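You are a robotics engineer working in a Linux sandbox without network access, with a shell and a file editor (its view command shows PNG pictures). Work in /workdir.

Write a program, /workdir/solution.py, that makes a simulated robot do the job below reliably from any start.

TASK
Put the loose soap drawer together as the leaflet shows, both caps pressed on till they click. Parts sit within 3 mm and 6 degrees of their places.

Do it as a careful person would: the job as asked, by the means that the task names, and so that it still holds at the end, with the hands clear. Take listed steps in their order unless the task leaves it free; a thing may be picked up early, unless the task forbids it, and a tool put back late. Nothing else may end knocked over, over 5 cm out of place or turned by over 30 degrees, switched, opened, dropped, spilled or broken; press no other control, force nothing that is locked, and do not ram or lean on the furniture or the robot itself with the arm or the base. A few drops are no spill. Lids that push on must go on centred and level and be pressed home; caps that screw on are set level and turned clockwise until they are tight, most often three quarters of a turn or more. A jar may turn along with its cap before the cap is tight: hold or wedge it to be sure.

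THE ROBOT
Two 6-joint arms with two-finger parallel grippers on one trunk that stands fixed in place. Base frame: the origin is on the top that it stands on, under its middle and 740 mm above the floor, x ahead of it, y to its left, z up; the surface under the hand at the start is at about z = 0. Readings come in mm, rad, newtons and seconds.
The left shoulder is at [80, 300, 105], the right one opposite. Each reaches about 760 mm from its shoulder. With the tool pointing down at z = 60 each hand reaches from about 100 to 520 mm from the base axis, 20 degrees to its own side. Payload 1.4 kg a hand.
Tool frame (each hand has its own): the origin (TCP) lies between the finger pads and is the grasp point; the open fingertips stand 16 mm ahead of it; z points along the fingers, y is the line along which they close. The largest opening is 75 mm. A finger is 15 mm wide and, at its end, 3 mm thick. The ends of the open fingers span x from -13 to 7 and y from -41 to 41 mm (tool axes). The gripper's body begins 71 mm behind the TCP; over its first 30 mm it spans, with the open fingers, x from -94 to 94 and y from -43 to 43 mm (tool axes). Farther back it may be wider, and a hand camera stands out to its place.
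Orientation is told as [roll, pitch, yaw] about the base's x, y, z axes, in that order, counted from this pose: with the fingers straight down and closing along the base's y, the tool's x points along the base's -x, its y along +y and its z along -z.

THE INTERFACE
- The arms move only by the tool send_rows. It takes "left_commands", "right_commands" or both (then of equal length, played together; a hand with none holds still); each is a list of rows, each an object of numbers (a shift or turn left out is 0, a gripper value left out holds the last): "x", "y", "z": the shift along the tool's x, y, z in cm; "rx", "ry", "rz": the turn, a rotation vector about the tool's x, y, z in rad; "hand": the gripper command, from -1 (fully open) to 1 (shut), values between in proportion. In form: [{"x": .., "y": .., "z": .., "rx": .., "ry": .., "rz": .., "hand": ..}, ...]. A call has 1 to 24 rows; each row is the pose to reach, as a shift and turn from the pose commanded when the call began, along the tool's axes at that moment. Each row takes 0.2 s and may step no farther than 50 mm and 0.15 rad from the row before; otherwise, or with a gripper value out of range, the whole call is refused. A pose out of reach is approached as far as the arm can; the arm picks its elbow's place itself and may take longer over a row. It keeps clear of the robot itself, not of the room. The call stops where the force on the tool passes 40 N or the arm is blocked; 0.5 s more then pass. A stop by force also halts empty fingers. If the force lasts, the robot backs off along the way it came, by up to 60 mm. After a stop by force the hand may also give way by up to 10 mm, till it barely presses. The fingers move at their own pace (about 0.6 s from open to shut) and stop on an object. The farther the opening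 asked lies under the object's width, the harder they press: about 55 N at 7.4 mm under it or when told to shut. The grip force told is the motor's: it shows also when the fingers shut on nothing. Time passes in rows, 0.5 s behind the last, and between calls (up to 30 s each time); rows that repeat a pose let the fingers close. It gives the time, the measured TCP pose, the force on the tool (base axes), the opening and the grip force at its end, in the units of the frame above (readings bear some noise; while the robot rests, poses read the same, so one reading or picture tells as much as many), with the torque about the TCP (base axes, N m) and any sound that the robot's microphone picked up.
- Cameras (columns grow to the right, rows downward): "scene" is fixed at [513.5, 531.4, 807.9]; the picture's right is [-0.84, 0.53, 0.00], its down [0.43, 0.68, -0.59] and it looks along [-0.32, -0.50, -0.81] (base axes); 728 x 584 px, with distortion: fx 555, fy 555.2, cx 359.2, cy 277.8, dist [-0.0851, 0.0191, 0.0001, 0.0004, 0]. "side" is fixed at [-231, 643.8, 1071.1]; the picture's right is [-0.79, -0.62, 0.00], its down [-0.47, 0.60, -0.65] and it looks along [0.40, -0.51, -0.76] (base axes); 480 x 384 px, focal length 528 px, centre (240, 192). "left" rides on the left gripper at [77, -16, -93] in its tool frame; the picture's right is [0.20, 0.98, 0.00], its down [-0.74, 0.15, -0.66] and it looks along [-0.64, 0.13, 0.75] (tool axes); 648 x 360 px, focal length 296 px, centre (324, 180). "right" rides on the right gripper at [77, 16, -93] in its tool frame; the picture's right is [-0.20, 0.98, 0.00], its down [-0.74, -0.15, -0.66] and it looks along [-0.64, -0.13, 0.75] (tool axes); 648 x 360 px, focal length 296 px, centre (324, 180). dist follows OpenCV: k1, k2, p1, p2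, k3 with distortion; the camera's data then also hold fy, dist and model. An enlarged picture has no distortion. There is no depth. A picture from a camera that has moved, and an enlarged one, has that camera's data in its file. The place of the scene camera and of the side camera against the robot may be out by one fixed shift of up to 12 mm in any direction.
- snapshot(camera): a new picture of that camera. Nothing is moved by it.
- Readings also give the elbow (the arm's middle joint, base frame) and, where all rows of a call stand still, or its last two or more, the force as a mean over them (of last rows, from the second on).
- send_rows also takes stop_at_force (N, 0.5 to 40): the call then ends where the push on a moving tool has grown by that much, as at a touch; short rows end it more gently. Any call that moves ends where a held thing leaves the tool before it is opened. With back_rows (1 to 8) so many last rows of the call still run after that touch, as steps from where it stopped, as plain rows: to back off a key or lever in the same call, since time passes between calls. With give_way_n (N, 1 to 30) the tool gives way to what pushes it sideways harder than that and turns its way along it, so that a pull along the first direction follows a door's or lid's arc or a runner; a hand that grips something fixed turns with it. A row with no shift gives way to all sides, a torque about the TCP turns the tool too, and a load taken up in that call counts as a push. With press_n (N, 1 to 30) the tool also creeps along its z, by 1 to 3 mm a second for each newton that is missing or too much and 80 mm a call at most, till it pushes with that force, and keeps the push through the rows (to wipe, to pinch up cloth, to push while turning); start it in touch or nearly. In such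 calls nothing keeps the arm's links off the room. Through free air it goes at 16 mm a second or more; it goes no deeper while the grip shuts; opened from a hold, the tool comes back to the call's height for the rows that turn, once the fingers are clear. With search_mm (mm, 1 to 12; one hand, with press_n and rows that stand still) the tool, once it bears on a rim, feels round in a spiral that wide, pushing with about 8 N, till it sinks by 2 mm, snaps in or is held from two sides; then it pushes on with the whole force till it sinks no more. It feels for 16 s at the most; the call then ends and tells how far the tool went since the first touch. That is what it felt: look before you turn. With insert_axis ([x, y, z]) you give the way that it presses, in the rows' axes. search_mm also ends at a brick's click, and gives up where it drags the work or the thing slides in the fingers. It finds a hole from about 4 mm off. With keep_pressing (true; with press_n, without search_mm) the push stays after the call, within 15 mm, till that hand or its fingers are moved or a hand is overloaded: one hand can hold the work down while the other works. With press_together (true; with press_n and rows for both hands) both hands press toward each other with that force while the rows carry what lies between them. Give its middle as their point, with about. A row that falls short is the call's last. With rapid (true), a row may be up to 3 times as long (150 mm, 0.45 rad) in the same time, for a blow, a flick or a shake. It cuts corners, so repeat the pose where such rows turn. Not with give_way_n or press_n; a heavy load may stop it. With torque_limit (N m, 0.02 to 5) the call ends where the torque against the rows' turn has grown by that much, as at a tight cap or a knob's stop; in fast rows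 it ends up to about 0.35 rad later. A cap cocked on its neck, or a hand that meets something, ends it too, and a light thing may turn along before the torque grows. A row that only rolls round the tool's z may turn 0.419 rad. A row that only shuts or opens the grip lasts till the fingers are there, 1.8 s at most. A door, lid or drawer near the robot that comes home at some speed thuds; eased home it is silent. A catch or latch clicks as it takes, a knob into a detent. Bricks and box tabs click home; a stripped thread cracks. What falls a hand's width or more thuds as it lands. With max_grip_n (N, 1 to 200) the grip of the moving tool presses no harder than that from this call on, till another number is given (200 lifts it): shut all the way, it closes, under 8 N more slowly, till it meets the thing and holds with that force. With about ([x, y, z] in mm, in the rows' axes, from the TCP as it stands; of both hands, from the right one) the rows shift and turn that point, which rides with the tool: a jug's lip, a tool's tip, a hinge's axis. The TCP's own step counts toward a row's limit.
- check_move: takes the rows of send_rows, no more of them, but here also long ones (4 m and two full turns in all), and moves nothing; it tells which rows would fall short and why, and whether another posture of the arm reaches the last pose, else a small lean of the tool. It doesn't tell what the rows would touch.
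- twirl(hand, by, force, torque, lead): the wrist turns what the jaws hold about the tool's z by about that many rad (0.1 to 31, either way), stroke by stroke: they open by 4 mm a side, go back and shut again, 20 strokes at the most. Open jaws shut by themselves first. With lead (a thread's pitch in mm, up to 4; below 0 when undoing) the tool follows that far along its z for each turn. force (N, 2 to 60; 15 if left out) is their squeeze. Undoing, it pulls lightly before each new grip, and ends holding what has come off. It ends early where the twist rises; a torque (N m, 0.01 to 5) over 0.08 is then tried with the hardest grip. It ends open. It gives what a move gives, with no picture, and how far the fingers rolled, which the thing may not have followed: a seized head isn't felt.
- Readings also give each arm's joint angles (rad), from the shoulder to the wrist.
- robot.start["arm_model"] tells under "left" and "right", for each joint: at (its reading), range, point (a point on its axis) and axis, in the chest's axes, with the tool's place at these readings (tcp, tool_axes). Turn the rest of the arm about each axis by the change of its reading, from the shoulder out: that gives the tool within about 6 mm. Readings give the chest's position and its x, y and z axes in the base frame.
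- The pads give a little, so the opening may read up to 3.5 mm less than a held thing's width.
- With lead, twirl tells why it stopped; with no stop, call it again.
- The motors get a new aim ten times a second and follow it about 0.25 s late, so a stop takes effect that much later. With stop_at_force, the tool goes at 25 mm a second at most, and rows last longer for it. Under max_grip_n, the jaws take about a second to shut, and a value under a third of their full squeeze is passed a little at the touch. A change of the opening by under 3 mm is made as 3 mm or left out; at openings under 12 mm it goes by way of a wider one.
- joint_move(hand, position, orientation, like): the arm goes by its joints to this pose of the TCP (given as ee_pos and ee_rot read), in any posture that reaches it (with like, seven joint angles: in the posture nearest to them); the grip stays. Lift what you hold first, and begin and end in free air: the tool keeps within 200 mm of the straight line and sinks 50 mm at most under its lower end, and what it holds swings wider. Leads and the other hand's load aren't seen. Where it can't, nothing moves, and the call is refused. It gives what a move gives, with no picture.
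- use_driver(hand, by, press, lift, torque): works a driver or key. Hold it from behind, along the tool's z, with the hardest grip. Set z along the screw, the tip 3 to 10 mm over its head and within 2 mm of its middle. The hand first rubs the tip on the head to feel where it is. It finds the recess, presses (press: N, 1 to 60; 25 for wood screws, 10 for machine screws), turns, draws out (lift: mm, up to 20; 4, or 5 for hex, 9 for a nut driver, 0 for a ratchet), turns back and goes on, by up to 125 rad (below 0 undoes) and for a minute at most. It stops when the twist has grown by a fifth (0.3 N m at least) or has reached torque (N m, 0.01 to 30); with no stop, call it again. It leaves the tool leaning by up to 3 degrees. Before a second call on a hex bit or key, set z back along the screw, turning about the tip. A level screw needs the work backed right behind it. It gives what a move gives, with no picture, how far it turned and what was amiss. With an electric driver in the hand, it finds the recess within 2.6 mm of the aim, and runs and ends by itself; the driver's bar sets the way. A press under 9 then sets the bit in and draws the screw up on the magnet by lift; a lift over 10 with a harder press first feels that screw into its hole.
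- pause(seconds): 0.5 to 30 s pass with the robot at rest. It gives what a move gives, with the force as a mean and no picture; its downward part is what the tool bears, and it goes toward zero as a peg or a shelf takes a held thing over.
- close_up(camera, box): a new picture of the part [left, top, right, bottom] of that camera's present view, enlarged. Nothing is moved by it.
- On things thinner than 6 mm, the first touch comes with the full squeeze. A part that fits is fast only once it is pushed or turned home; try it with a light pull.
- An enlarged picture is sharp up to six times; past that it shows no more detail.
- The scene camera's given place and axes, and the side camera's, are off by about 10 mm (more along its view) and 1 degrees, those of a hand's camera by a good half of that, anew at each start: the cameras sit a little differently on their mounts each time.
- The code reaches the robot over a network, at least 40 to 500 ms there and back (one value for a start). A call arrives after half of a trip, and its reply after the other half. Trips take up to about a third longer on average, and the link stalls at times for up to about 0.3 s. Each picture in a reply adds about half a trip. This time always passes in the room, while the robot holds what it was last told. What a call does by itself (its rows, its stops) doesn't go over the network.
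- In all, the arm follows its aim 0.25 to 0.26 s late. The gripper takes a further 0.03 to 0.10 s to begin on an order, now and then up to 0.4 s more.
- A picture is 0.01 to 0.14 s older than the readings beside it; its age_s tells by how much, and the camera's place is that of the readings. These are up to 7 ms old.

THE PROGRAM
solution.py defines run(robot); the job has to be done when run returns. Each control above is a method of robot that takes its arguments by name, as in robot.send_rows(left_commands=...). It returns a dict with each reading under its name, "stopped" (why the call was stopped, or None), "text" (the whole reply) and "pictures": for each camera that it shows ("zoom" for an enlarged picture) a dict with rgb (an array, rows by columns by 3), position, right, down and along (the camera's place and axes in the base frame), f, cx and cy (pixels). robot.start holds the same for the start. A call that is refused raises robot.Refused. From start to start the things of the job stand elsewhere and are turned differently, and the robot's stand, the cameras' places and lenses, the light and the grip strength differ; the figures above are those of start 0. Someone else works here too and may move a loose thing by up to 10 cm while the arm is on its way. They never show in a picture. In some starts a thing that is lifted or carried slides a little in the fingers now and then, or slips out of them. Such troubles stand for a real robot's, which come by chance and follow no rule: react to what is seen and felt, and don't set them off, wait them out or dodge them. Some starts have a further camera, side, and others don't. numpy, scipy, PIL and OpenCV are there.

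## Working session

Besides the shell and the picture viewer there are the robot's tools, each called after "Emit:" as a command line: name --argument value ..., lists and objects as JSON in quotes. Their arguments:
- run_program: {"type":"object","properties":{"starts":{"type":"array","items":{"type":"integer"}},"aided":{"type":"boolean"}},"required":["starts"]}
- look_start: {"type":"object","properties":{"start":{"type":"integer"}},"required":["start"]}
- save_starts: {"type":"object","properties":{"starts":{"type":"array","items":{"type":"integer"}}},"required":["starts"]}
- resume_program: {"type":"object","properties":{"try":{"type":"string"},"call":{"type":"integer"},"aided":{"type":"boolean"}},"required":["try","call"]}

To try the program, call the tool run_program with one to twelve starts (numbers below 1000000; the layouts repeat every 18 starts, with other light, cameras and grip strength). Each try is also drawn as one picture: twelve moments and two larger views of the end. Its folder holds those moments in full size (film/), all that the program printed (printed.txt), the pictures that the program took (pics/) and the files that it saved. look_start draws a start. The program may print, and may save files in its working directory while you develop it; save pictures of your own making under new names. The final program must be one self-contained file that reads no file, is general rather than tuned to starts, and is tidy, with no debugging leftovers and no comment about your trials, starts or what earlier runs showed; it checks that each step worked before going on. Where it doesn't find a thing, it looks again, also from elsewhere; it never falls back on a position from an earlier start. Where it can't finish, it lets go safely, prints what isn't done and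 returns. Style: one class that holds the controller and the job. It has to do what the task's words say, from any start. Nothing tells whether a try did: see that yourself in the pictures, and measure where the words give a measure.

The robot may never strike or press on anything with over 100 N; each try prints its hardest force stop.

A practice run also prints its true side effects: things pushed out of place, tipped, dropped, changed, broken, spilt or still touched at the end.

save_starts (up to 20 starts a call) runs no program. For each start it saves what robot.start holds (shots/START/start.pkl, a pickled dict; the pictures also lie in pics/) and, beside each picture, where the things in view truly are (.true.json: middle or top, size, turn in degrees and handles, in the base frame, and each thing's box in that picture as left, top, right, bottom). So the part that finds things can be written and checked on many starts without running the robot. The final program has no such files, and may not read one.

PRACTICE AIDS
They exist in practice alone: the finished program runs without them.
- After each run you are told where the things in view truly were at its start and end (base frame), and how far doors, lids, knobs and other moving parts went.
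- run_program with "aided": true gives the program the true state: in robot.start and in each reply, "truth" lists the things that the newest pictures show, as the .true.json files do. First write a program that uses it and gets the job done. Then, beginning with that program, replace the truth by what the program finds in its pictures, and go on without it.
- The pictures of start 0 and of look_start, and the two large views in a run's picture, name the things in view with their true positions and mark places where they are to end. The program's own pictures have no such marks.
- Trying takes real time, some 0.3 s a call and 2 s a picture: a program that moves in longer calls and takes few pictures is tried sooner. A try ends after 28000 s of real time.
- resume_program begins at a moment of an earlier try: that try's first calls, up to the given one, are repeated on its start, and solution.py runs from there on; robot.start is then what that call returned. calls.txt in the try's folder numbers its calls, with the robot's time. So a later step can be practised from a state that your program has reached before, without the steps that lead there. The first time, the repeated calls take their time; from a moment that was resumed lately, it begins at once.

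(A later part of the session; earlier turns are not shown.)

Emit:
run_program --starts '[187,189,190,191,192,193,194,195,196,197,198,201]'

```text
start 187: the program ran to its end; ended at 124 s after 43 calls; force stops 0; side effects: soap drawer long divider is still touched; picture: runs/022_start187/film.png
truly, at the start (base frame, mm): long divider middle [368.0, 75.0, 24.0], turned -103.0 degrees; short divider middle [449.0, 179.0, 40.0], turned -103.0 degrees; liquid gate middle [371.0, 198.0, 40.0], turned -103.0 degrees; softener cup middle [226.0, -193.0, 39.0], turned -177.0 degrees; prewash sieve middle [231.0, -349.0, 38.0], turned 99.0 degrees; level float middle [222.0, 216.0, 11.0], turned 64.0 degrees; drawer front panel middle [383.0, -288.0, 47.0], turned -103.0 degrees; siphon cap middle [288.0, -238.0, 21.0], turned 170.0 degrees; release catch middle [412.0, -365.0, 9.0], turned -108.0 degrees; small yellow t-shirt middle [382.0, 439.0, 30.0], its own corners (two of the hem, then the upper outer ends) [[326.0, 435.0, 1.0], [352.0, 493.0, 1.0], [386.0, 536.0, 1.0], [421.0, 411.0, 1.0]], the middle of its top edge [382.0, 491.0, 33.0], 21% lying open; soap drawer middle [343.0, -53.0, 42.0], turned -103.0 degrees; soap drawer leaflet middle [590.0, -89.0, 133.0], turned -104.0 degrees; soap drawer parts board middle [333.0, -50.0, 12.0], turned -103.0 degrees
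truly, at the end (base frame, mm): long divider middle [296.0, -20.0, 133.0], turned 175.0 degrees; short divider middle [449.0, 179.0, 40.0], turned -103.0 degrees; liquid gate middle [371.0, 198.0, 40.0], turned -103.0 degrees; softener cup middle [226.0, -193.0, 39.0], turned -177.0 degrees; prewash sieve middle [231.0, -349.0, 38.0], turned 99.0 degrees; level float middle [222.0, 216.0, 11.0], turned 64.0 degrees; drawer front panel middle [383.0, -288.0, 47.0], turned -103.0 degrees; siphon cap middle [288.0, -238.0, 21.0], turned 170.0 degrees; release catch middle [412.0, -365.0, 9.0], turned -108.0 degrees; soap drawer middle [343.0, -53.0, 42.0], turned -103.0 degrees; soap drawer parts board middle [333.0, -50.0, 12.0], turned -103.0 degrees; soap drawer leaflet middle [590.0, -89.0, 133.0], turned -104.0 degrees; small yellow t-shirt middle [382.0, 439.0, 30.0], its own corners (two of the hem, then the upper outer ends) [[326.0, 435.0, 1.0], [352.0, 493.0, 1.0], [386.0, 536.0, 1.0], [421.0, 411.0, 1.0]], the middle of its top edge [382.0, 491.0, 33.0], 21% lying open
round(r,1),D(job,t.pose),[round(float(getattr(v.camera,"score",0)),2) for v in views])
                  ~~~~~~~^^^^^^^^^^^^^^^^^^^^^^^^^^^^^^^^^^^^^^
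  File "solution.py", line 2307, in <genexpr>
    P(f'm{LOG.n}',''.join(v.camera.name[:2]+' ' for v in views),f'{t.score:.2f}/{t.count}','moved',r and round(r,1),D(job,t.pose),[round(float(getattr(v.camera,"score",0)),2) for v in views])
                          ^^^^^^^^^^^^^
AttributeError: 'types.SimpleNamespace' object has no attribute 'name'

seated 0 cpu 36

start 189: the program ran to its end; ended at 273 s after 157 calls; force stops 0; side effects: soap drawer gate is still touched; picture: runs/022_start189/film.png
truly, at the start (base frame, mm): long divider middle [423.0, 192.0, 40.0], turned -101.0 degrees; short divider middle [502.0, 284.0, 40.0], turned -101.0 degrees; liquid gate middle [423.0, 299.0, 40.0], turned -101.0 degrees; softener cup middle [313.0, -104.0, 39.0], turned 177.0 degrees; prewash sieve middle [286.0, -209.0, 38.0], turned -101.0 degrees; level float middle [309.0, 398.0, 11.0], turned -103.0 degrees; drawer front panel middle [457.0, -186.0, 47.0], turned -101.0 degrees; siphon cap middle [386.0, -92.0, 22.0], turned -34.0 degrees; release catch middle [353.0, -319.0, 9.0], turned -5.0 degrees; small yellow t-shirt middle [423.0, 540.0, 30.0], its own corners (two of the hem, then the upper outer ends) [[367.0, 534.0, 1.0], [391.0, 593.0, 1.0], [423.0, 637.0, 1.0], [464.0, 514.0, 1.0]], the middle of its top edge [421.0, 592.0, 33.0], 21% lying open; soap drawer middle [406.0, 48.0, 42.0], turned -101.0 degrees; soap drawer parts board middle [396.0, 49.0, 12.0], turned -101.0 degrees; soap drawer leaflet middle [654.0, 6.0, 133.0], turned -100.0 degrees
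truly, at the end (base frame, mm): long divider middle [404.0, 36.0, 44.0], turned -101.0 degrees; short divider middle [502.0, 284.0, 40.0], turned -101.0 degrees; liquid gate middle [303.0, 4.0, 135.0], turned -91.0 degrees; softener cup middle [313.0, -104.0, 39.0], turned 177.0 degrees; prewash sieve middle [286.0, -209.0, 38.0], turned -101.0 degrees; level float middle [309.0, 398.0, 11.0], turned -103.0 degrees; drawer front panel middle [457.0, -186.0, 47.0], turned -101.0 degrees; siphon cap middle [384.0, -87.0, 21.0], turned 111.0 degrees; release catch middle [353.0, -319.0, 9.0], turned -5.0 degrees; soap drawer middle [406.0, 48.0, 42.0], turned -101.0 degrees; soap drawer parts board middle [396.0, 49.0, 12.0], turned -101.0 degrees; soap drawer leaflet middle [654.0, 6.0, 133.0], turned -100.0 degrees
193 the left arm cannot reach
193 there is no way to bring the liquid gate to its seat
193 there is no way to bring the liquid gate to its seat
round(r,1),D(job,t.pose),[round(float(getattr(v.camera,"score",0)),2) for v in views])
                  ~~~~~~~^^^^^^^^^^^^^^^^^^^^^^^^^^^^^^^^^^^^^^
  File "solution.py", line 2307, in <genexpr>
    P(f'm{LOG.n}',''.join(v.camera.name[:2]+' ' for v in views),f'{t.score:.2f}/{t.count}','moved',r and round(r,1),D(job,t.pose),[round(float(getattr(v.camera,"score",0)),2) for v in views])
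                          ^^^^^^^^^^^^^
AttributeError: 'types.SimpleNamespace' object has no attribute 'name'

seated 1 cpu 51

start 190: the program ran to its end; ended at 378 s after 210 calls; force stops 0; side effects: soap drawer siphon is still touched; picture: runs/022_start190/film.png
truly, at the start (base frame, mm): long divider middle [352.0, 152.0, 40.0], turned -91.0 degrees; short divider middle [413.0, 256.0, 40.0], turned -91.0 degrees; liquid gate middle [333.0, 257.0, 40.0], turned -91.0 degrees; softener cup middle [354.0, -166.0, 39.0], turned -14.0 degrees; prewash sieve middle [285.0, -267.0, 38.0], turned -91.0 degrees; level float middle [201.0, 294.0, 11.0], turned 120.0 degrees; drawer front panel middle [449.0, -215.0, 47.0], turned -91.0 degrees; siphon cap middle [262.0, -208.0, 22.0], turned -20.0 degrees; release catch middle [499.0, -275.0, 9.0], turned 91.0 degrees; small yellow t-shirt middle [293.0, 495.0, 30.0], its own corners (two of the hem, then the upper outer ends) [[238.0, 479.0, 1.0], [252.0, 542.0, 1.0], [276.0, 591.0, 1.0], [337.0, 476.0, 1.0]], the middle of its top edge [282.0, 546.0, 33.0], 21% lying open; soap drawer middle [359.0, 7.0, 42.0], turned -91.0 degrees; soap drawer parts board middle [349.0, 7.0, 12.0], turned -91.0 degrees; soap drawer leaflet middle [622.0, -8.0, 133.0], turned -90.0 degrees
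truly, at the end (base frame, mm): long divider middle [359.0, -5.0, 44.0], turned -91.0 degrees; short divider middle [337.0, -35.0, 44.0], turned -91.0 degrees; liquid gate middle [410.0, 37.0, 44.0], turned -91.0 degrees; softener cup middle [397.0, -38.0, 43.0], turned -91.0 degrees; prewash sieve middle [285.0, -267.0, 38.0], turned -91.0 degrees; level float middle [201.0, 294.0, 11.0], turned 120.0 degrees; drawer front panel middle [449.0, -215.0, 47.0], turned -91.0 degrees; siphon cap middle [215.0, 27.0, 154.0], turned -51.0 degrees; release catch middle [499.0, -275.0, 9.0], turned 91.0 degrees; soap drawer middle [359.0, 7.0, 42.0], turned -91.0 degrees; soap drawer parts board middle [349.0, 7.0, 12.0], turned -91.0 degrees; soap drawer leaflet middle [622.0, -8.0, 133.0], turned -90.0 degrees; small yellow t-shirt middle [293.0, 495.0, 30.0], its own corners (two of the hem, then the upper outer ends) [[238.0, 479.0, 1.0], [252.0, 542.0, 1.0], [276.0, 591.0, 1.0], [337.0, 476.0, 1.0]], the middle of its top edge [282.0, 546.0, 33.0], 21% lying open
round(r,1),D(job,t.pose),[round(float(getattr(v.camera,"score",0)),2) for v in views])
                  ~~~~~~~^^^^^^^^^^^^^^^^^^^^^^^^^^^^^^^^^^^^^^
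  File "solution.py", line 2307, in <genexpr>
    P(f'm{LOG.n}',''.join(v.camera.name[:2]+' ' for v in views),f'{t.score:.2f}/{t.count}','moved',r and round(r,1),D(job,t.pose),[round(float(getattr(v.camera,"score",0)),2) for v in views])
                          ^^^^^^^^^^^^^
AttributeError: 'types.SimpleNamespace' object has no attribute 'name'

seated 4 cpu 61

start 191: the program ran to its end; ended at 432 s after 225 calls; force stops 0; side effects: soap drawer siphon is still touched; picture: runs/022_start191/film.png
truly, at the start (base frame, mm): long divider middle [376.0, 220.0, 40.0], turned -99.0 degrees; short divider middle [451.0, 314.0, 40.0], turned -99.0 degrees; liquid gate middle [372.0, 326.0, 40.0], turned -99.0 degrees; softener cup middle [301.0, -73.0, 39.0], turned -99.0 degrees; prewash sieve middle [276.0, -162.0, 38.0], turned -40.0 degrees; level float middle [237.0, 307.0, 11.0], turned -25.0 degrees; drawer front panel middle [424.0, -157.0, 47.0], turned -99.0 degrees; siphon cap middle [378.0, -105.0, 22.0], turned -19.0 degrees; release catch middle [366.0, -283.0, 9.0], turned 170.0 degrees; soap drawer middle [364.0, 75.0, 42.0], turned -99.0 degrees; soap drawer parts board middle [354.0, 76.0, 12.0], turned -99.0 degrees; small yellow t-shirt middle [363.0, 567.0, 30.0], its own corners (two of the hem, then the upper outer ends) [[307.0, 559.0, 1.0], [329.0, 619.0, 1.0], [359.0, 665.0, 1.0], [404.0, 543.0, 1.0]], the middle of its top edge [359.0, 620.0, 33.0], 21% lying open; soap drawer leaflet middle [604.0, 10.0, 133.0], turned -97.0 degrees
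truly, at the end (base frame, mm): long divider middle [362.0, 63.0, 44.0], turned -99.0 degrees; short divider middle [336.0, 35.0, 44.0], turned 82.0 degrees; liquid gate middle [418.0, 98.0, 44.0], turned 81.0 degrees; softener cup middle [396.0, 25.0, 43.0], turned -99.0 degrees; prewash sieve middle [276.0, -162.0, 38.0], turned -40.0 degrees; level float middle [237.0, 307.0, 11.0], turned -25.0 degrees; drawer front panel middle [424.0, -157.0, 47.0], turned -99.0 degrees; siphon cap middle [307.0, 62.0, 187.0], turned 134.0 degrees; release catch middle [366.0, -283.0, 9.0], turned 170.0 degrees; soap drawer middle [364.0, 75.0, 42.0], turned -99.0 degrees; soap drawer parts board middle [354.0, 76.0, 12.0], turned -99.0 degrees; soap drawer leaflet middle [604.0, 10.0, 133.0], turned -97.0 degrees
round(r,1),D(job,t.pose),[round(float(getattr(v.camera,"score",0)),2) for v in views])
                  ~~~~~~~^^^^^^^^^^^^^^^^^^^^^^^^^^^^^^^^^^^^^^
  File "solution.py", line 2307, in <genexpr>
    P(f'm{LOG.n}',''.join(v.camera.name[:2]+' ' for v in views),f'{t.score:.2f}/{t.count}','moved',r and round(r,1),D(job,t.pose),[round(float(getattr(v.camera,"score",0)),2) for v in views])
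                          ^^^^^^^^^^^^^
AttributeError: 'types.SimpleNamespace' object has no attribute 'name'

seated 4 cpu 52

start 192: the program ran to its end; ended at 108 s after 42 calls; force stops 0; side effects: soap drawer long divider is still touched; picture: runs/022_start192/film.png
truly, at the start (base frame, mm): long divider middle [502.0, 295.0, 18.0], turned -110.0 degrees; short divider middle [458.0, 339.0, 40.0], turned -96.0 degrees; liquid gate middle [378.0, 348.0, 40.0], turned -96.0 degrees; softener cup middle [273.0, -49.0, 39.0], turned 93.0 degrees; prewash sieve middle [260.0, -237.0, 34.0], turned 87.0 degrees; level float middle [228.0, 319.0, 11.0], turned -100.0 degrees; drawer front panel middle [469.0, -149.0, 47.0], turned -97.0 degrees; siphon cap middle [408.0, -66.0, 21.0], turned -119.0 degrees; release catch middle [352.0, -247.0, 9.0], turned 172.0 degrees; soap drawer middle [380.0, 96.0, 42.0], turned -96.0 degrees; soap drawer parts board middle [370.0, 97.0, 12.0], turned -96.0 degrees; small yellow t-shirt middle [361.0, 589.0, 30.0], its own corners (two of the hem, then the upper outer ends) [[305.0, 578.0, 1.0], [324.0, 639.0, 1.0], [353.0, 686.0, 1.0], [403.0, 566.0, 1.0]], the middle of its top edge [354.0, 641.0, 33.0], 21% lying open; soap drawer leaflet middle [637.0, 65.0, 133.0], turned -96.0 degrees; shower head parts board middle [626.0, 355.0, -198.0], turned -96.0 degrees
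truly, at the end (base frame, mm): long divider middle [269.0, -74.0, 98.0], turned -82.0 degrees; short divider middle [458.0, 339.0, 40.0], turned -96.0 degrees; liquid gate middle [378.0, 348.0, 40.0], turned -96.0 degrees; softener cup middle [273.0, -49.0, 39.0], turned 93.0 degrees; prewash sieve middle [260.0, -237.0, 34.0], turned 87.0 degrees; level float middle [228.0, 319.0, 11.0], turned -100.0 degrees; drawer front panel middle [469.0, -149.0, 47.0], turned -97.0 degrees; siphon cap middle [408.0, -66.0, 21.0], turned -119.0 degrees; release catch middle [352.0, -247.0, 9.0], turned 172.0 degrees; soap drawer middle [380.0, 96.0, 42.0], turned -96.0 degrees; soap drawer parts board middle [370.0, 97.0, 12.0], turned -96.0 degrees; soap drawer leaflet middle [637.0, 65.0, 133.0], turned -96.0 degrees
round(r,1),D(job,t.pose),[round(float(getattr(v.camera,"score",0)),2) for v in views])
                  ~~~~~~~^^^^^^^^^^^^^^^^^^^^^^^^^^^^^^^^^^^^^^
  File "solution.py", line 2307, in <genexpr>
    P(f'm{LOG.n}',''.join(v.camera.name[:2]+' ' for v in views),f'{t.score:.2f}/{t.count}','moved',r and round(r,1),D(job,t.pose),[round(float(getattr(v.camera,"score",0)),2) for v in views])
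                          ^^^^^^^^^^^^^
AttributeError: 'types.SimpleNamespace' object has no attribute 'name'

seated 0 cpu 29

start 193: the program ran to its end; ended at 1013 s after 495 calls; force stops 0; side effects: soap drawer catch is still touched; picture: runs/022_start193/film.png
truly, at the start (base frame, mm): long divider middle [355.0, 214.0, 40.0], turned -174.0 degrees; short divider middle [383.0, 268.0, 40.0], turned -87.0 degrees; liquid gate middle [303.0, 265.0, 40.0], turned -87.0 degrees; softener cup middle [259.0, -145.0, 39.0], turned 158.0 degrees; prewash sieve middle [266.0, -266.0, 38.0], turned 137.0 degrees; level float middle [137.0, 284.0, 11.0], turned -68.0 degrees; drawer front panel middle [448.0, -199.0, 47.0], turned -87.0 degrees; siphon cap middle [407.0, -102.0, 21.0], turned -61.0 degrees; release catch middle [449.0, -350.0, 10.0], turned 125.0 degrees; soap drawer leaflet middle [592.0, 108.0, 133.0], turned -89.0 degrees; small yellow t-shirt middle [247.0, 499.0, 30.0], its own corners (two of the hem, then the upper outer ends) [[194.0, 481.0, 1.0], [203.0, 544.0, 1.0], [225.0, 594.0, 1.0], [292.0, 484.0, 1.0]], the middle of its top edge [233.0, 550.0, 33.0], 21% lying open; soap drawer middle [344.0, 16.0, 42.0], turned -87.0 degrees; soap drawer parts board middle [334.0, 16.0, 12.0], turned -87.0 degrees; shower head body middle [540.0, 310.0, -169.0], turned -87.0 degrees; shower head parts board middle [546.0, 311.0, -198.0], turned -87.0 degrees
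truly, at the end (base frame, mm): long divider middle [345.0, 5.0, 44.0], turned -87.0 degrees; short divider middle [324.0, -27.0, 44.0], turned -87.0 degrees; liquid gate middle [393.0, 50.0, 44.0], turned -87.0 degrees; softener cup middle [384.0, -27.0, 43.0], turned -88.0 degrees; prewash sieve middle [289.0, -29.0, 42.0], turned 93.0 degrees; level float middle [137.0, 284.0, 11.0], turned -68.0 degrees; drawer front panel middle [448.0, -199.0, 47.0], turned -87.0 degrees; siphon cap middle [409.0, -26.0, 49.0], turned 119.0 degrees; release catch middle [345.0, -25.0, 182.0], turned -19.0 degrees; soap drawer middle [344.0, 16.0, 42.0], turned -87.0 degrees; soap drawer parts board middle [334.0, 16.0, 12.0], turned -87.0 degrees; soap drawer leaflet middle [592.0, 108.0, 133.0], turned -89.0 degrees
184 not found: release catch
281 not found: release catch
361 not found: release catch
466 not found: release catch
round(r,1),D(job,t.pose),[round(float(getattr(v.camera,"score",0)),2) for v in views])
                  ~~~~~~~^^^^^^^^^^^^^^^^^^^^^^^^^^^^^^^^^^^^^^
  File "solution.py", line 2307, in <genexpr>
    P(f'm{LOG.n}',''.join(v.camera.name[:2]+' ' for v in views),f'{t.score:.2f}/{t.count}','moved',r and round(r,1),D(job,t.pose),[round(float(getattr(v.camera,"score",0)),2) for v in views])
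                          ^^^^^^^^^^^^^
AttributeError: 'types.SimpleNamespace' object has no attribute 'name'

seated 6 cpu 136

start 194: the program ran to its end; ended at 207 s after 74 calls; force stops 0; side effects: soap drawer long divider is still touched; picture: runs/022_start194/film.png
truly, at the start (base frame, mm): long divider middle [403.0, 131.0, 33.0], turned 91.0 degrees; short divider middle [417.0, 285.0, 40.0], turned -88.0 degrees; liquid gate middle [337.0, 282.0, 40.0], turned -88.0 degrees; softener cup middle [290.0, -135.0, 39.0], turned -33.0 degrees; prewash sieve middle [298.0, -264.0, 38.0], turned -97.0 degrees; level float middle [183.0, 215.0, 11.0], turned 33.0 degrees; drawer front panel middle [508.0, -234.0, 47.0], turned -88.0 degrees; siphon cap middle [472.0, -80.0, 21.0], turned -173.0 degrees; release catch middle [372.0, -238.0, 22.0], turned -67.0 degrees; small yellow t-shirt middle [285.0, 518.0, 30.0], its own corners (two of the hem, then the upper outer ends) [[231.0, 499.0, 1.0], [241.0, 562.0, 1.0], [263.0, 612.0, 1.0], [330.0, 501.0, 1.0]], the middle of its top edge [271.0, 568.0, 33.0], 21% lying open; soap drawer middle [376.0, 33.0, 42.0], turned -88.0 degrees; soap drawer parts board middle [366.0, 33.0, 12.0], turned -88.0 degrees; soap drawer leaflet middle [626.0, 42.0, 133.0], turned -88.0 degrees
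truly, at the end (base frame, mm): long divider middle [259.0, 68.0, 99.0], turned 77.0 degrees; short divider middle [417.0, 285.0, 40.0], turned -88.0 degrees; liquid gate middle [337.0, 282.0, 40.0], turned -88.0 degrees; softener cup middle [290.0, -135.0, 39.0], turned -33.0 degrees; prewash sieve middle [298.0, -264.0, 38.0], turned -97.0 degrees; level float middle [183.0, 215.0, 11.0], turned 33.0 degrees; drawer front panel middle [508.0, -234.0, 47.0], turned -88.0 degrees; siphon cap middle [472.0, -80.0, 21.0], turned -173.0 degrees; release catch middle [372.0, -238.0, 22.0], turned -67.0 degrees; soap drawer middle [376.0, 33.0, 42.0], turned -88.0 degrees; soap drawer parts board middle [366.0, 33.0, 12.0], turned -88.0 degrees; soap drawer leaflet middle [626.0, 42.0, 133.0], turned -88.0 degrees
99 the long divider is not seen where it should be
round(r,1),D(job,t.pose),[round(float(getattr(v.camera,"score",0)),2) for v in views])
                  ~~~~~~~^^^^^^^^^^^^^^^^^^^^^^^^^^^^^^^^^^^^^^
  File "solution.py", line 2307, in <genexpr>
    P(f'm{LOG.n}',''.join(v.camera.name[:2]+' ' for v in views),f'{t.score:.2f}/{t.count}','moved',r and round(r,1),D(job,t.pose),[round(float(getattr(v.camera,"score",0)),2) for v in views])
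                          ^^^^^^^^^^^^^
AttributeError: 'types.SimpleNamespace' object has no attribute 'name'

seated 0 cpu 63

start 195: the program ran to its end; ended at 120 s after 44 calls; force stops 0; side effects: soap drawer long divider is still touched; picture: runs/022_start195/film.png
truly, at the start (base frame, mm): long divider middle [425.0, 186.0, 21.0], turned 71.0 degrees; short divider middle [441.0, 326.0, 40.0], turned -97.0 degrees; liquid gate middle [361.0, 336.0, 40.0], turned -97.0 degrees; softener cup middle [357.0, -107.0, 39.0], turned -18.0 degrees; prewash sieve middle [227.0, -229.0, 38.0], turned -4.0 degrees; level float middle [259.0, 315.0, 23.0], turned 53.0 degrees; drawer front panel middle [427.0, -146.0, 47.0], turned -97.0 degrees; siphon cap middle [276.0, -111.0, 21.0], turned 140.0 degrees; release catch middle [326.0, -211.0, 22.0], turned -30.0 degrees; soap drawer middle [361.0, 84.0, 42.0], turned -97.0 degrees; soap drawer parts board middle [351.0, 85.0, 12.0], turned -97.0 degrees; small yellow t-shirt middle [346.0, 577.0, 30.0], its own corners (two of the hem, then the upper outer ends) [[290.0, 567.0, 1.0], [310.0, 628.0, 1.0], [339.0, 674.0, 1.0], [388.0, 554.0, 1.0]], the middle of its top edge [340.0, 629.0, 33.0], 21% lying open; soap drawer leaflet middle [621.0, 59.0, 133.0], turned -96.0 degrees
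truly, at the end (base frame, mm): long divider middle [237.0, -4.0, 97.0], turned 63.0 degrees; short divider middle [441.0, 326.0, 40.0], turned -97.0 degrees; liquid gate middle [361.0, 336.0, 40.0], turned -97.0 degrees; softener cup middle [357.0, -107.0, 39.0], turned -18.0 degrees; prewash sieve middle [227.0, -229.0, 38.0], turned -4.0 degrees; level float middle [259.0, 315.0, 23.0], turned 53.0 degrees; drawer front panel middle [427.0, -146.0, 47.0], turned -97.0 degrees; siphon cap middle [276.0, -111.0, 21.0], turned 140.0 degrees; release catch middle [326.0, -211.0, 22.0], turned -30.0 degrees; soap drawer middle [361.0, 84.0, 42.0], turned -97.0 degrees; soap drawer parts board middle [351.0, 85.0, 12.0], turned -97.0 degrees; soap drawer leaflet middle [621.0, 59.0, 133.0], turned -96.0 degrees
round(r,1),D(job,t.pose),[round(float(getattr(v.camera,"score",0)),2) for v in views])
                  ~~~~~~~^^^^^^^^^^^^^^^^^^^^^^^^^^^^^^^^^^^^^^
  File "solution.py", line 2307, in <genexpr>
    P(f'm{LOG.n}',''.join(v.camera.name[:2]+' ' for v in views),f'{t.score:.2f}/{t.count}','moved',r and round(r,1),D(job,t.pose),[round(float(getattr(v.camera,"score",0)),2) for v in views])
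                          ^^^^^^^^^^^^^
AttributeError: 'types.SimpleNamespace' object has no attribute 'name'

seated 0 cpu 35

start 196: the program ran to its end; ended at 285 s after 133 calls; force stops 0; side effects: soap drawer gate is still touched; picture: runs/022_start196/film.png
truly, at the start (base frame, mm): long divider middle [315.0, 217.0, 40.0], turned -80.0 degrees; short divider middle [355.0, 331.0, 40.0], turned -80.0 degrees; liquid gate middle [277.0, 317.0, 40.0], turned -80.0 degrees; softener cup middle [394.0, -64.0, 39.0], turned 78.0 degrees; prewash sieve middle [316.0, -241.0, 38.0], turned 118.0 degrees; level float middle [139.0, 191.0, 11.0], turned 0.0 degrees; drawer front panel middle [511.0, -221.0, 47.0], turned -169.0 degrees; siphon cap middle [281.0, -53.0, 22.0], turned 18.0 degrees; release catch middle [379.0, -185.0, 22.0], turned 158.0 degrees; soap drawer middle [351.0, 77.0, 42.0], turned -80.0 degrees; soap drawer parts board middle [341.0, 75.0, 12.0], turned -80.0 degrees; soap drawer leaflet middle [591.0, 113.0, 133.0], turned -79.0 degrees; small yellow t-shirt middle [190.0, 542.0, 30.0], its own corners (two of the hem, then the upper outer ends) [[140.0, 517.0, 1.0], [141.0, 581.0, 1.0], [155.0, 633.0, 1.0], [237.0, 533.0, 1.0]], the middle of its top edge [169.0, 591.0, 33.0], 21% lying open; hand towel middle [206.0, -548.0, 433.0], its own corners [[87.0, -572.0, 305.0], [324.0, -537.0, 307.0], [317.0, -515.0, 315.0], [89.0, -561.0, 316.0]], 6% lying open
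truly, at the end (base frame, mm): long divider middle [353.0, 65.0, 44.0], turned -80.0 degrees; short divider middle [355.0, 332.0, 40.0], turned -80.0 degrees; liquid gate middle [341.0, -14.0, 178.0], turned -99.0 degrees; softener cup middle [394.0, -64.0, 39.0], turned 78.0 degrees; prewash sieve middle [316.0, -241.0, 38.0], turned 118.0 degrees; level float middle [139.0, 191.0, 11.0], turned 0.0 degrees; drawer front panel middle [511.0, -221.0, 47.0], turned -169.0 degrees; siphon cap middle [286.0, -52.0, 21.0], turned 4.0 degrees; release catch middle [379.0, -185.0, 22.0], turned 158.0 degrees; soap drawer middle [351.0, 77.0, 42.0], turned -80.0 degrees; soap drawer parts board middle [341.0, 75.0, 12.0], turned -80.0 degrees; soap drawer leaflet middle [591.0, 113.0, 133.0], turned -79.0 degrees
164 the liquid gate has slipped from the left hand
217 the liquid gate has slipped from the left hand
272 the right arm has no free way
round(r,1),D(job,t.pose),[round(float(getattr(v.camera,"score",0)),2) for v in views])
                  ~~~~~~~^^^^^^^^^^^^^^^^^^^^^^^^^^^^^^^^^^^^^^
  File "solution.py", line 2307, in <genexpr>
    P(f'm{LOG.n}',''.join(v.camera.name[:2]+' ' for v in views),f'{t.score:.2f}/{t.count}','moved',r and round(r,1),D(job,t.pose),[round(float(getattr(v.camera,"score",0)),2) for v in views])
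                          ^^^^^^^^^^^^^
AttributeError: 'types.SimpleNamespace' object has no attribute 'name'

seated 1 cpu 48

start 197: the program ran to its end; ended at 400 s after 215 calls; force stops 0; side effects: soap drawer siphon is still touched; picture: runs/022_start197/film.png
truly, at the start (base frame, mm): long divider middle [405.0, 190.0, 40.0], turned -101.0 degrees; short divider middle [484.0, 281.0, 40.0], turned -101.0 degrees; liquid gate middle [406.0, 297.0, 40.0], turned -101.0 degrees; softener cup middle [319.0, -99.0, 39.0], turned -101.0 degrees; prewash sieve middle [244.0, -276.0, 35.0], turned 56.0 degrees; level float middle [350.0, 375.0, 23.0], turned -43.0 degrees; drawer front panel middle [434.0, -276.0, 47.0], turned 50.0 degrees; siphon cap middle [256.0, -148.0, 22.0], turned -41.0 degrees; release catch middle [323.0, -271.0, 22.0], turned 15.0 degrees; small yellow t-shirt middle [406.0, 538.0, 30.0], its own corners (two of the hem, then the upper outer ends) [[350.0, 532.0, 1.0], [374.0, 591.0, 1.0], [406.0, 635.0, 1.0], [447.0, 512.0, 1.0]], the middle of its top edge [404.0, 590.0, 33.0], 21% lying open; soap drawer middle [388.0, 45.0, 42.0], turned -101.0 degrees; soap drawer parts board middle [378.0, 47.0, 12.0], turned -101.0 degrees; soap drawer leaflet middle [662.0, 105.0, 133.0], turned -103.0 degrees
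truly, at the end (base frame, mm): long divider middle [386.0, 34.0, 44.0], turned -101.0 degrees; short divider middle [358.0, 8.0, 44.0], turned 79.0 degrees; liquid gate middle [443.0, 66.0, 44.0], turned 79.0 degrees; softener cup middle [417.0, -6.0, 43.0], turned -101.0 degrees; prewash sieve middle [244.0, -277.0, 35.0], turned 57.0 degrees; level float middle [351.0, 375.0, 23.0], turned -43.0 degrees; drawer front panel middle [434.0, -276.0, 47.0], turned 50.0 degrees; siphon cap middle [288.0, 74.0, 158.0], turned 115.0 degrees; release catch middle [323.0, -271.0, 22.0], turned 15.0 degrees; soap drawer middle [388.0, 45.0, 42.0], turned -101.0 degrees; soap drawer parts board middle [378.0, 47.0, 12.0], turned -101.0 degrees; soap drawer leaflet middle [662.0, 105.0, 133.0], turned -103.0 degrees
round(r,1),D(job,t.pose),[round(float(getattr(v.camera,"score",0)),2) for v in views])
                  ~~~~~~~^^^^^^^^^^^^^^^^^^^^^^^^^^^^^^^^^^^^^^
  File "solution.py", line 2307, in <genexpr>
    P(f'm{LOG.n}',''.join(v.camera.name[:2]+' ' for v in views),f'{t.score:.2f}/{t.count}','moved',r and round(r,1),D(job,t.pose),[round(float(getattr(v.camera,"score",0)),2) for v in views])
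                          ^^^^^^^^^^^^^
AttributeError: 'types.SimpleNamespace' object has no attribute 'name'

seated 4 cpu 53

start 198: the program ran to its end; ended at 127 s after 43 calls; force stops 0; side effects: soap drawer long divider is still touched; picture: runs/022_start198/film.png
truly, at the start (base frame, mm): long divider middle [272.0, 226.0, 22.0], turned -88.0 degrees; short divider middle [395.0, 366.0, 40.0], turned -88.0 degrees; liquid gate middle [315.0, 364.0, 40.0], turned -88.0 degrees; softener cup middle [348.0, -78.0, 39.0], turned -78.0 degrees; prewash sieve middle [268.0, -210.0, 38.0], turned 18.0 degrees; level float middle [219.0, 298.0, 23.0], turned 19.0 degrees; drawer front panel middle [452.0, -102.0, 47.0], turned -88.0 degrees; siphon cap middle [403.0, -4.0, 21.0], turned -140.0 degrees; release catch middle [415.0, -142.0, 22.0], turned 147.0 degrees; soap drawer middle [352.0, 114.0, 42.0], turned -88.0 degrees; soap drawer parts board middle [342.0, 115.0, 12.0], turned -88.0 degrees; soap drawer leaflet middle [607.0, 107.0, 133.0], turned -85.0 degrees; small yellow t-shirt middle [264.0, 600.0, 30.0], its own corners (two of the hem, then the upper outer ends) [[210.0, 582.0, 1.0], [221.0, 645.0, 1.0], [243.0, 694.0, 1.0], [309.0, 583.0, 1.0]], the middle of its top edge [250.0, 650.0, 33.0], 21% lying open
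truly, at the end (base frame, mm): long divider middle [325.0, -28.0, 103.0], turned -105.0 degrees; short divider middle [395.0, 366.0, 40.0], turned -88.0 degrees; liquid gate middle [315.0, 364.0, 40.0], turned -88.0 degrees; softener cup middle [348.0, -78.0, 39.0], turned -78.0 degrees; prewash sieve middle [268.0, -210.0, 38.0], turned 18.0 degrees; level float middle [219.0, 298.0, 23.0], turned 19.0 degrees; drawer front panel middle [452.0, -102.0, 47.0], turned -88.0 degrees; siphon cap middle [403.0, -4.0, 21.0], turned -140.0 degrees; release catch middle [415.0, -142.0, 22.0], turned 147.0 degrees; soap drawer middle [352.0, 114.0, 42.0], turned -88.0 degrees; soap drawer parts board middle [342.0, 115.0, 12.0], turned -88.0 degrees; soap drawer leaflet middle [607.0, 107.0, 133.0], turned -85.0 degrees
round(r,1),D(job,t.pose),[round(float(getattr(v.camera,"score",0)),2) for v in views])
                  ~~~~~~~^^^^^^^^^^^^^^^^^^^^^^^^^^^^^^^^^^^^^^
  File "solution.py", line 2307, in <genexpr>
    P(f'm{LOG.n}',''.join(v.camera.name[:2]+' ' for v in views),f'{t.score:.2f}/{t.count}','moved',r and round(r,1),D(job,t.pose),[round(float(getattr(v.camera,"score",0)),2) for v in views])
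                          ^^^^^^^^^^^^^
AttributeError: 'types.SimpleNamespace' object has no attribute 'name'

seated 0 cpu 36

start 201: the program ran to its end; ended at 668 s after 343 calls; force stops 0; side effects: soap drawer gate is still touched; picture: runs/022_start201/film.png
truly, at the start (base frame, mm): long divider middle [332.0, 204.0, 40.0], turned -89.0 degrees; short divider middle [390.0, 310.0, 40.0], turned -89.0 degrees; liquid gate middle [310.0, 308.0, 40.0], turned -89.0 degrees; softener cup middle [309.0, -97.0, 39.0], turned -89.0 degrees; prewash sieve middle [292.0, -284.0, 35.0], turned -100.0 degrees; level float middle [143.0, 254.0, 11.0], turned -157.0 degrees; drawer front panel middle [444.0, -159.0, 47.0], turned -89.0 degrees; siphon cap middle [360.0, -161.0, 33.0], turned -89.0 degrees; release catch middle [260.0, -206.0, 22.0], turned 57.0 degrees; soap drawer middle [346.0, 59.0, 42.0], turned -89.0 degrees; soap drawer parts board middle [336.0, 59.0, 12.0], turned -89.0 degrees; soap drawer leaflet middle [599.0, 90.0, 133.0], turned -92.0 degrees; small yellow t-shirt middle [260.0, 544.0, 30.0], its own corners (two of the hem, then the upper outer ends) [[207.0, 527.0, 1.0], [218.0, 590.0, 1.0], [240.0, 639.0, 1.0], [305.0, 528.0, 1.0]], the middle of its top edge [247.0, 595.0, 33.0], 21% lying open
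truly, at the end (base frame, mm): long divider middle [346.0, 47.0, 44.0], turned -89.0 degrees; short divider middle [390.0, 310.0, 40.0], turned -89.0 degrees; liquid gate middle [233.0, 69.0, 115.0], turned -164.0 degrees; softener cup middle [309.0, -97.0, 39.0], turned -89.0 degrees; prewash sieve middle [292.0, -285.0, 35.0], turned -99.0 degrees; level float middle [143.0, 254.0, 11.0], turned -157.0 degrees; drawer front panel middle [444.0, -159.0, 47.0], turned -89.0 degrees; siphon cap middle [360.0, -161.0, 33.0], turned -89.0 degrees; release catch middle [260.0, -206.0, 22.0], turned 57.0 degrees; soap drawer middle [346.0, 59.0, 42.0], turned -89.0 degrees; soap drawer parts board middle [336.0, 59.0, 12.0], turned -89.0 degrees; soap drawer leaflet middle [599.0, 90.0, 133.0], turned -92.0 degrees
190 not found: siphon cap, prewash sieve, release catch
345 the liquid gate is not seen where it should be
401 the liquid gate is not seen where it should be
420 the liquid gate is not seen where it should be
498 the liquid gate is not seen where it should be
572 the liquid gate does not go in
582 the liquid gate is not seen where it should be
round(r,1),D(job,t.pose),[round(float(getattr(v.camera,"score",0)),2) for v in views])
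                  ~~~~~~~^^^^^^^^^^^^^^^^^^^^^^^^^^^^^^^^^^^^^^
  File "solution.py", line 2307, in <genexpr>
    P(f'm{LOG.n}',''.join(v.camera.name[:2]+' ' for v in views),f'{t.score:.2f}/{t.count}','moved',r and round(r,1),D(job,t.pose),[round(float(getattr(v.camera,"score",0)),2) for v in views])
                          ^^^^^^^^^^^^^
AttributeError: 'types.SimpleNamespace' object has no attribute 'name'

seated 1 cpu 131
```

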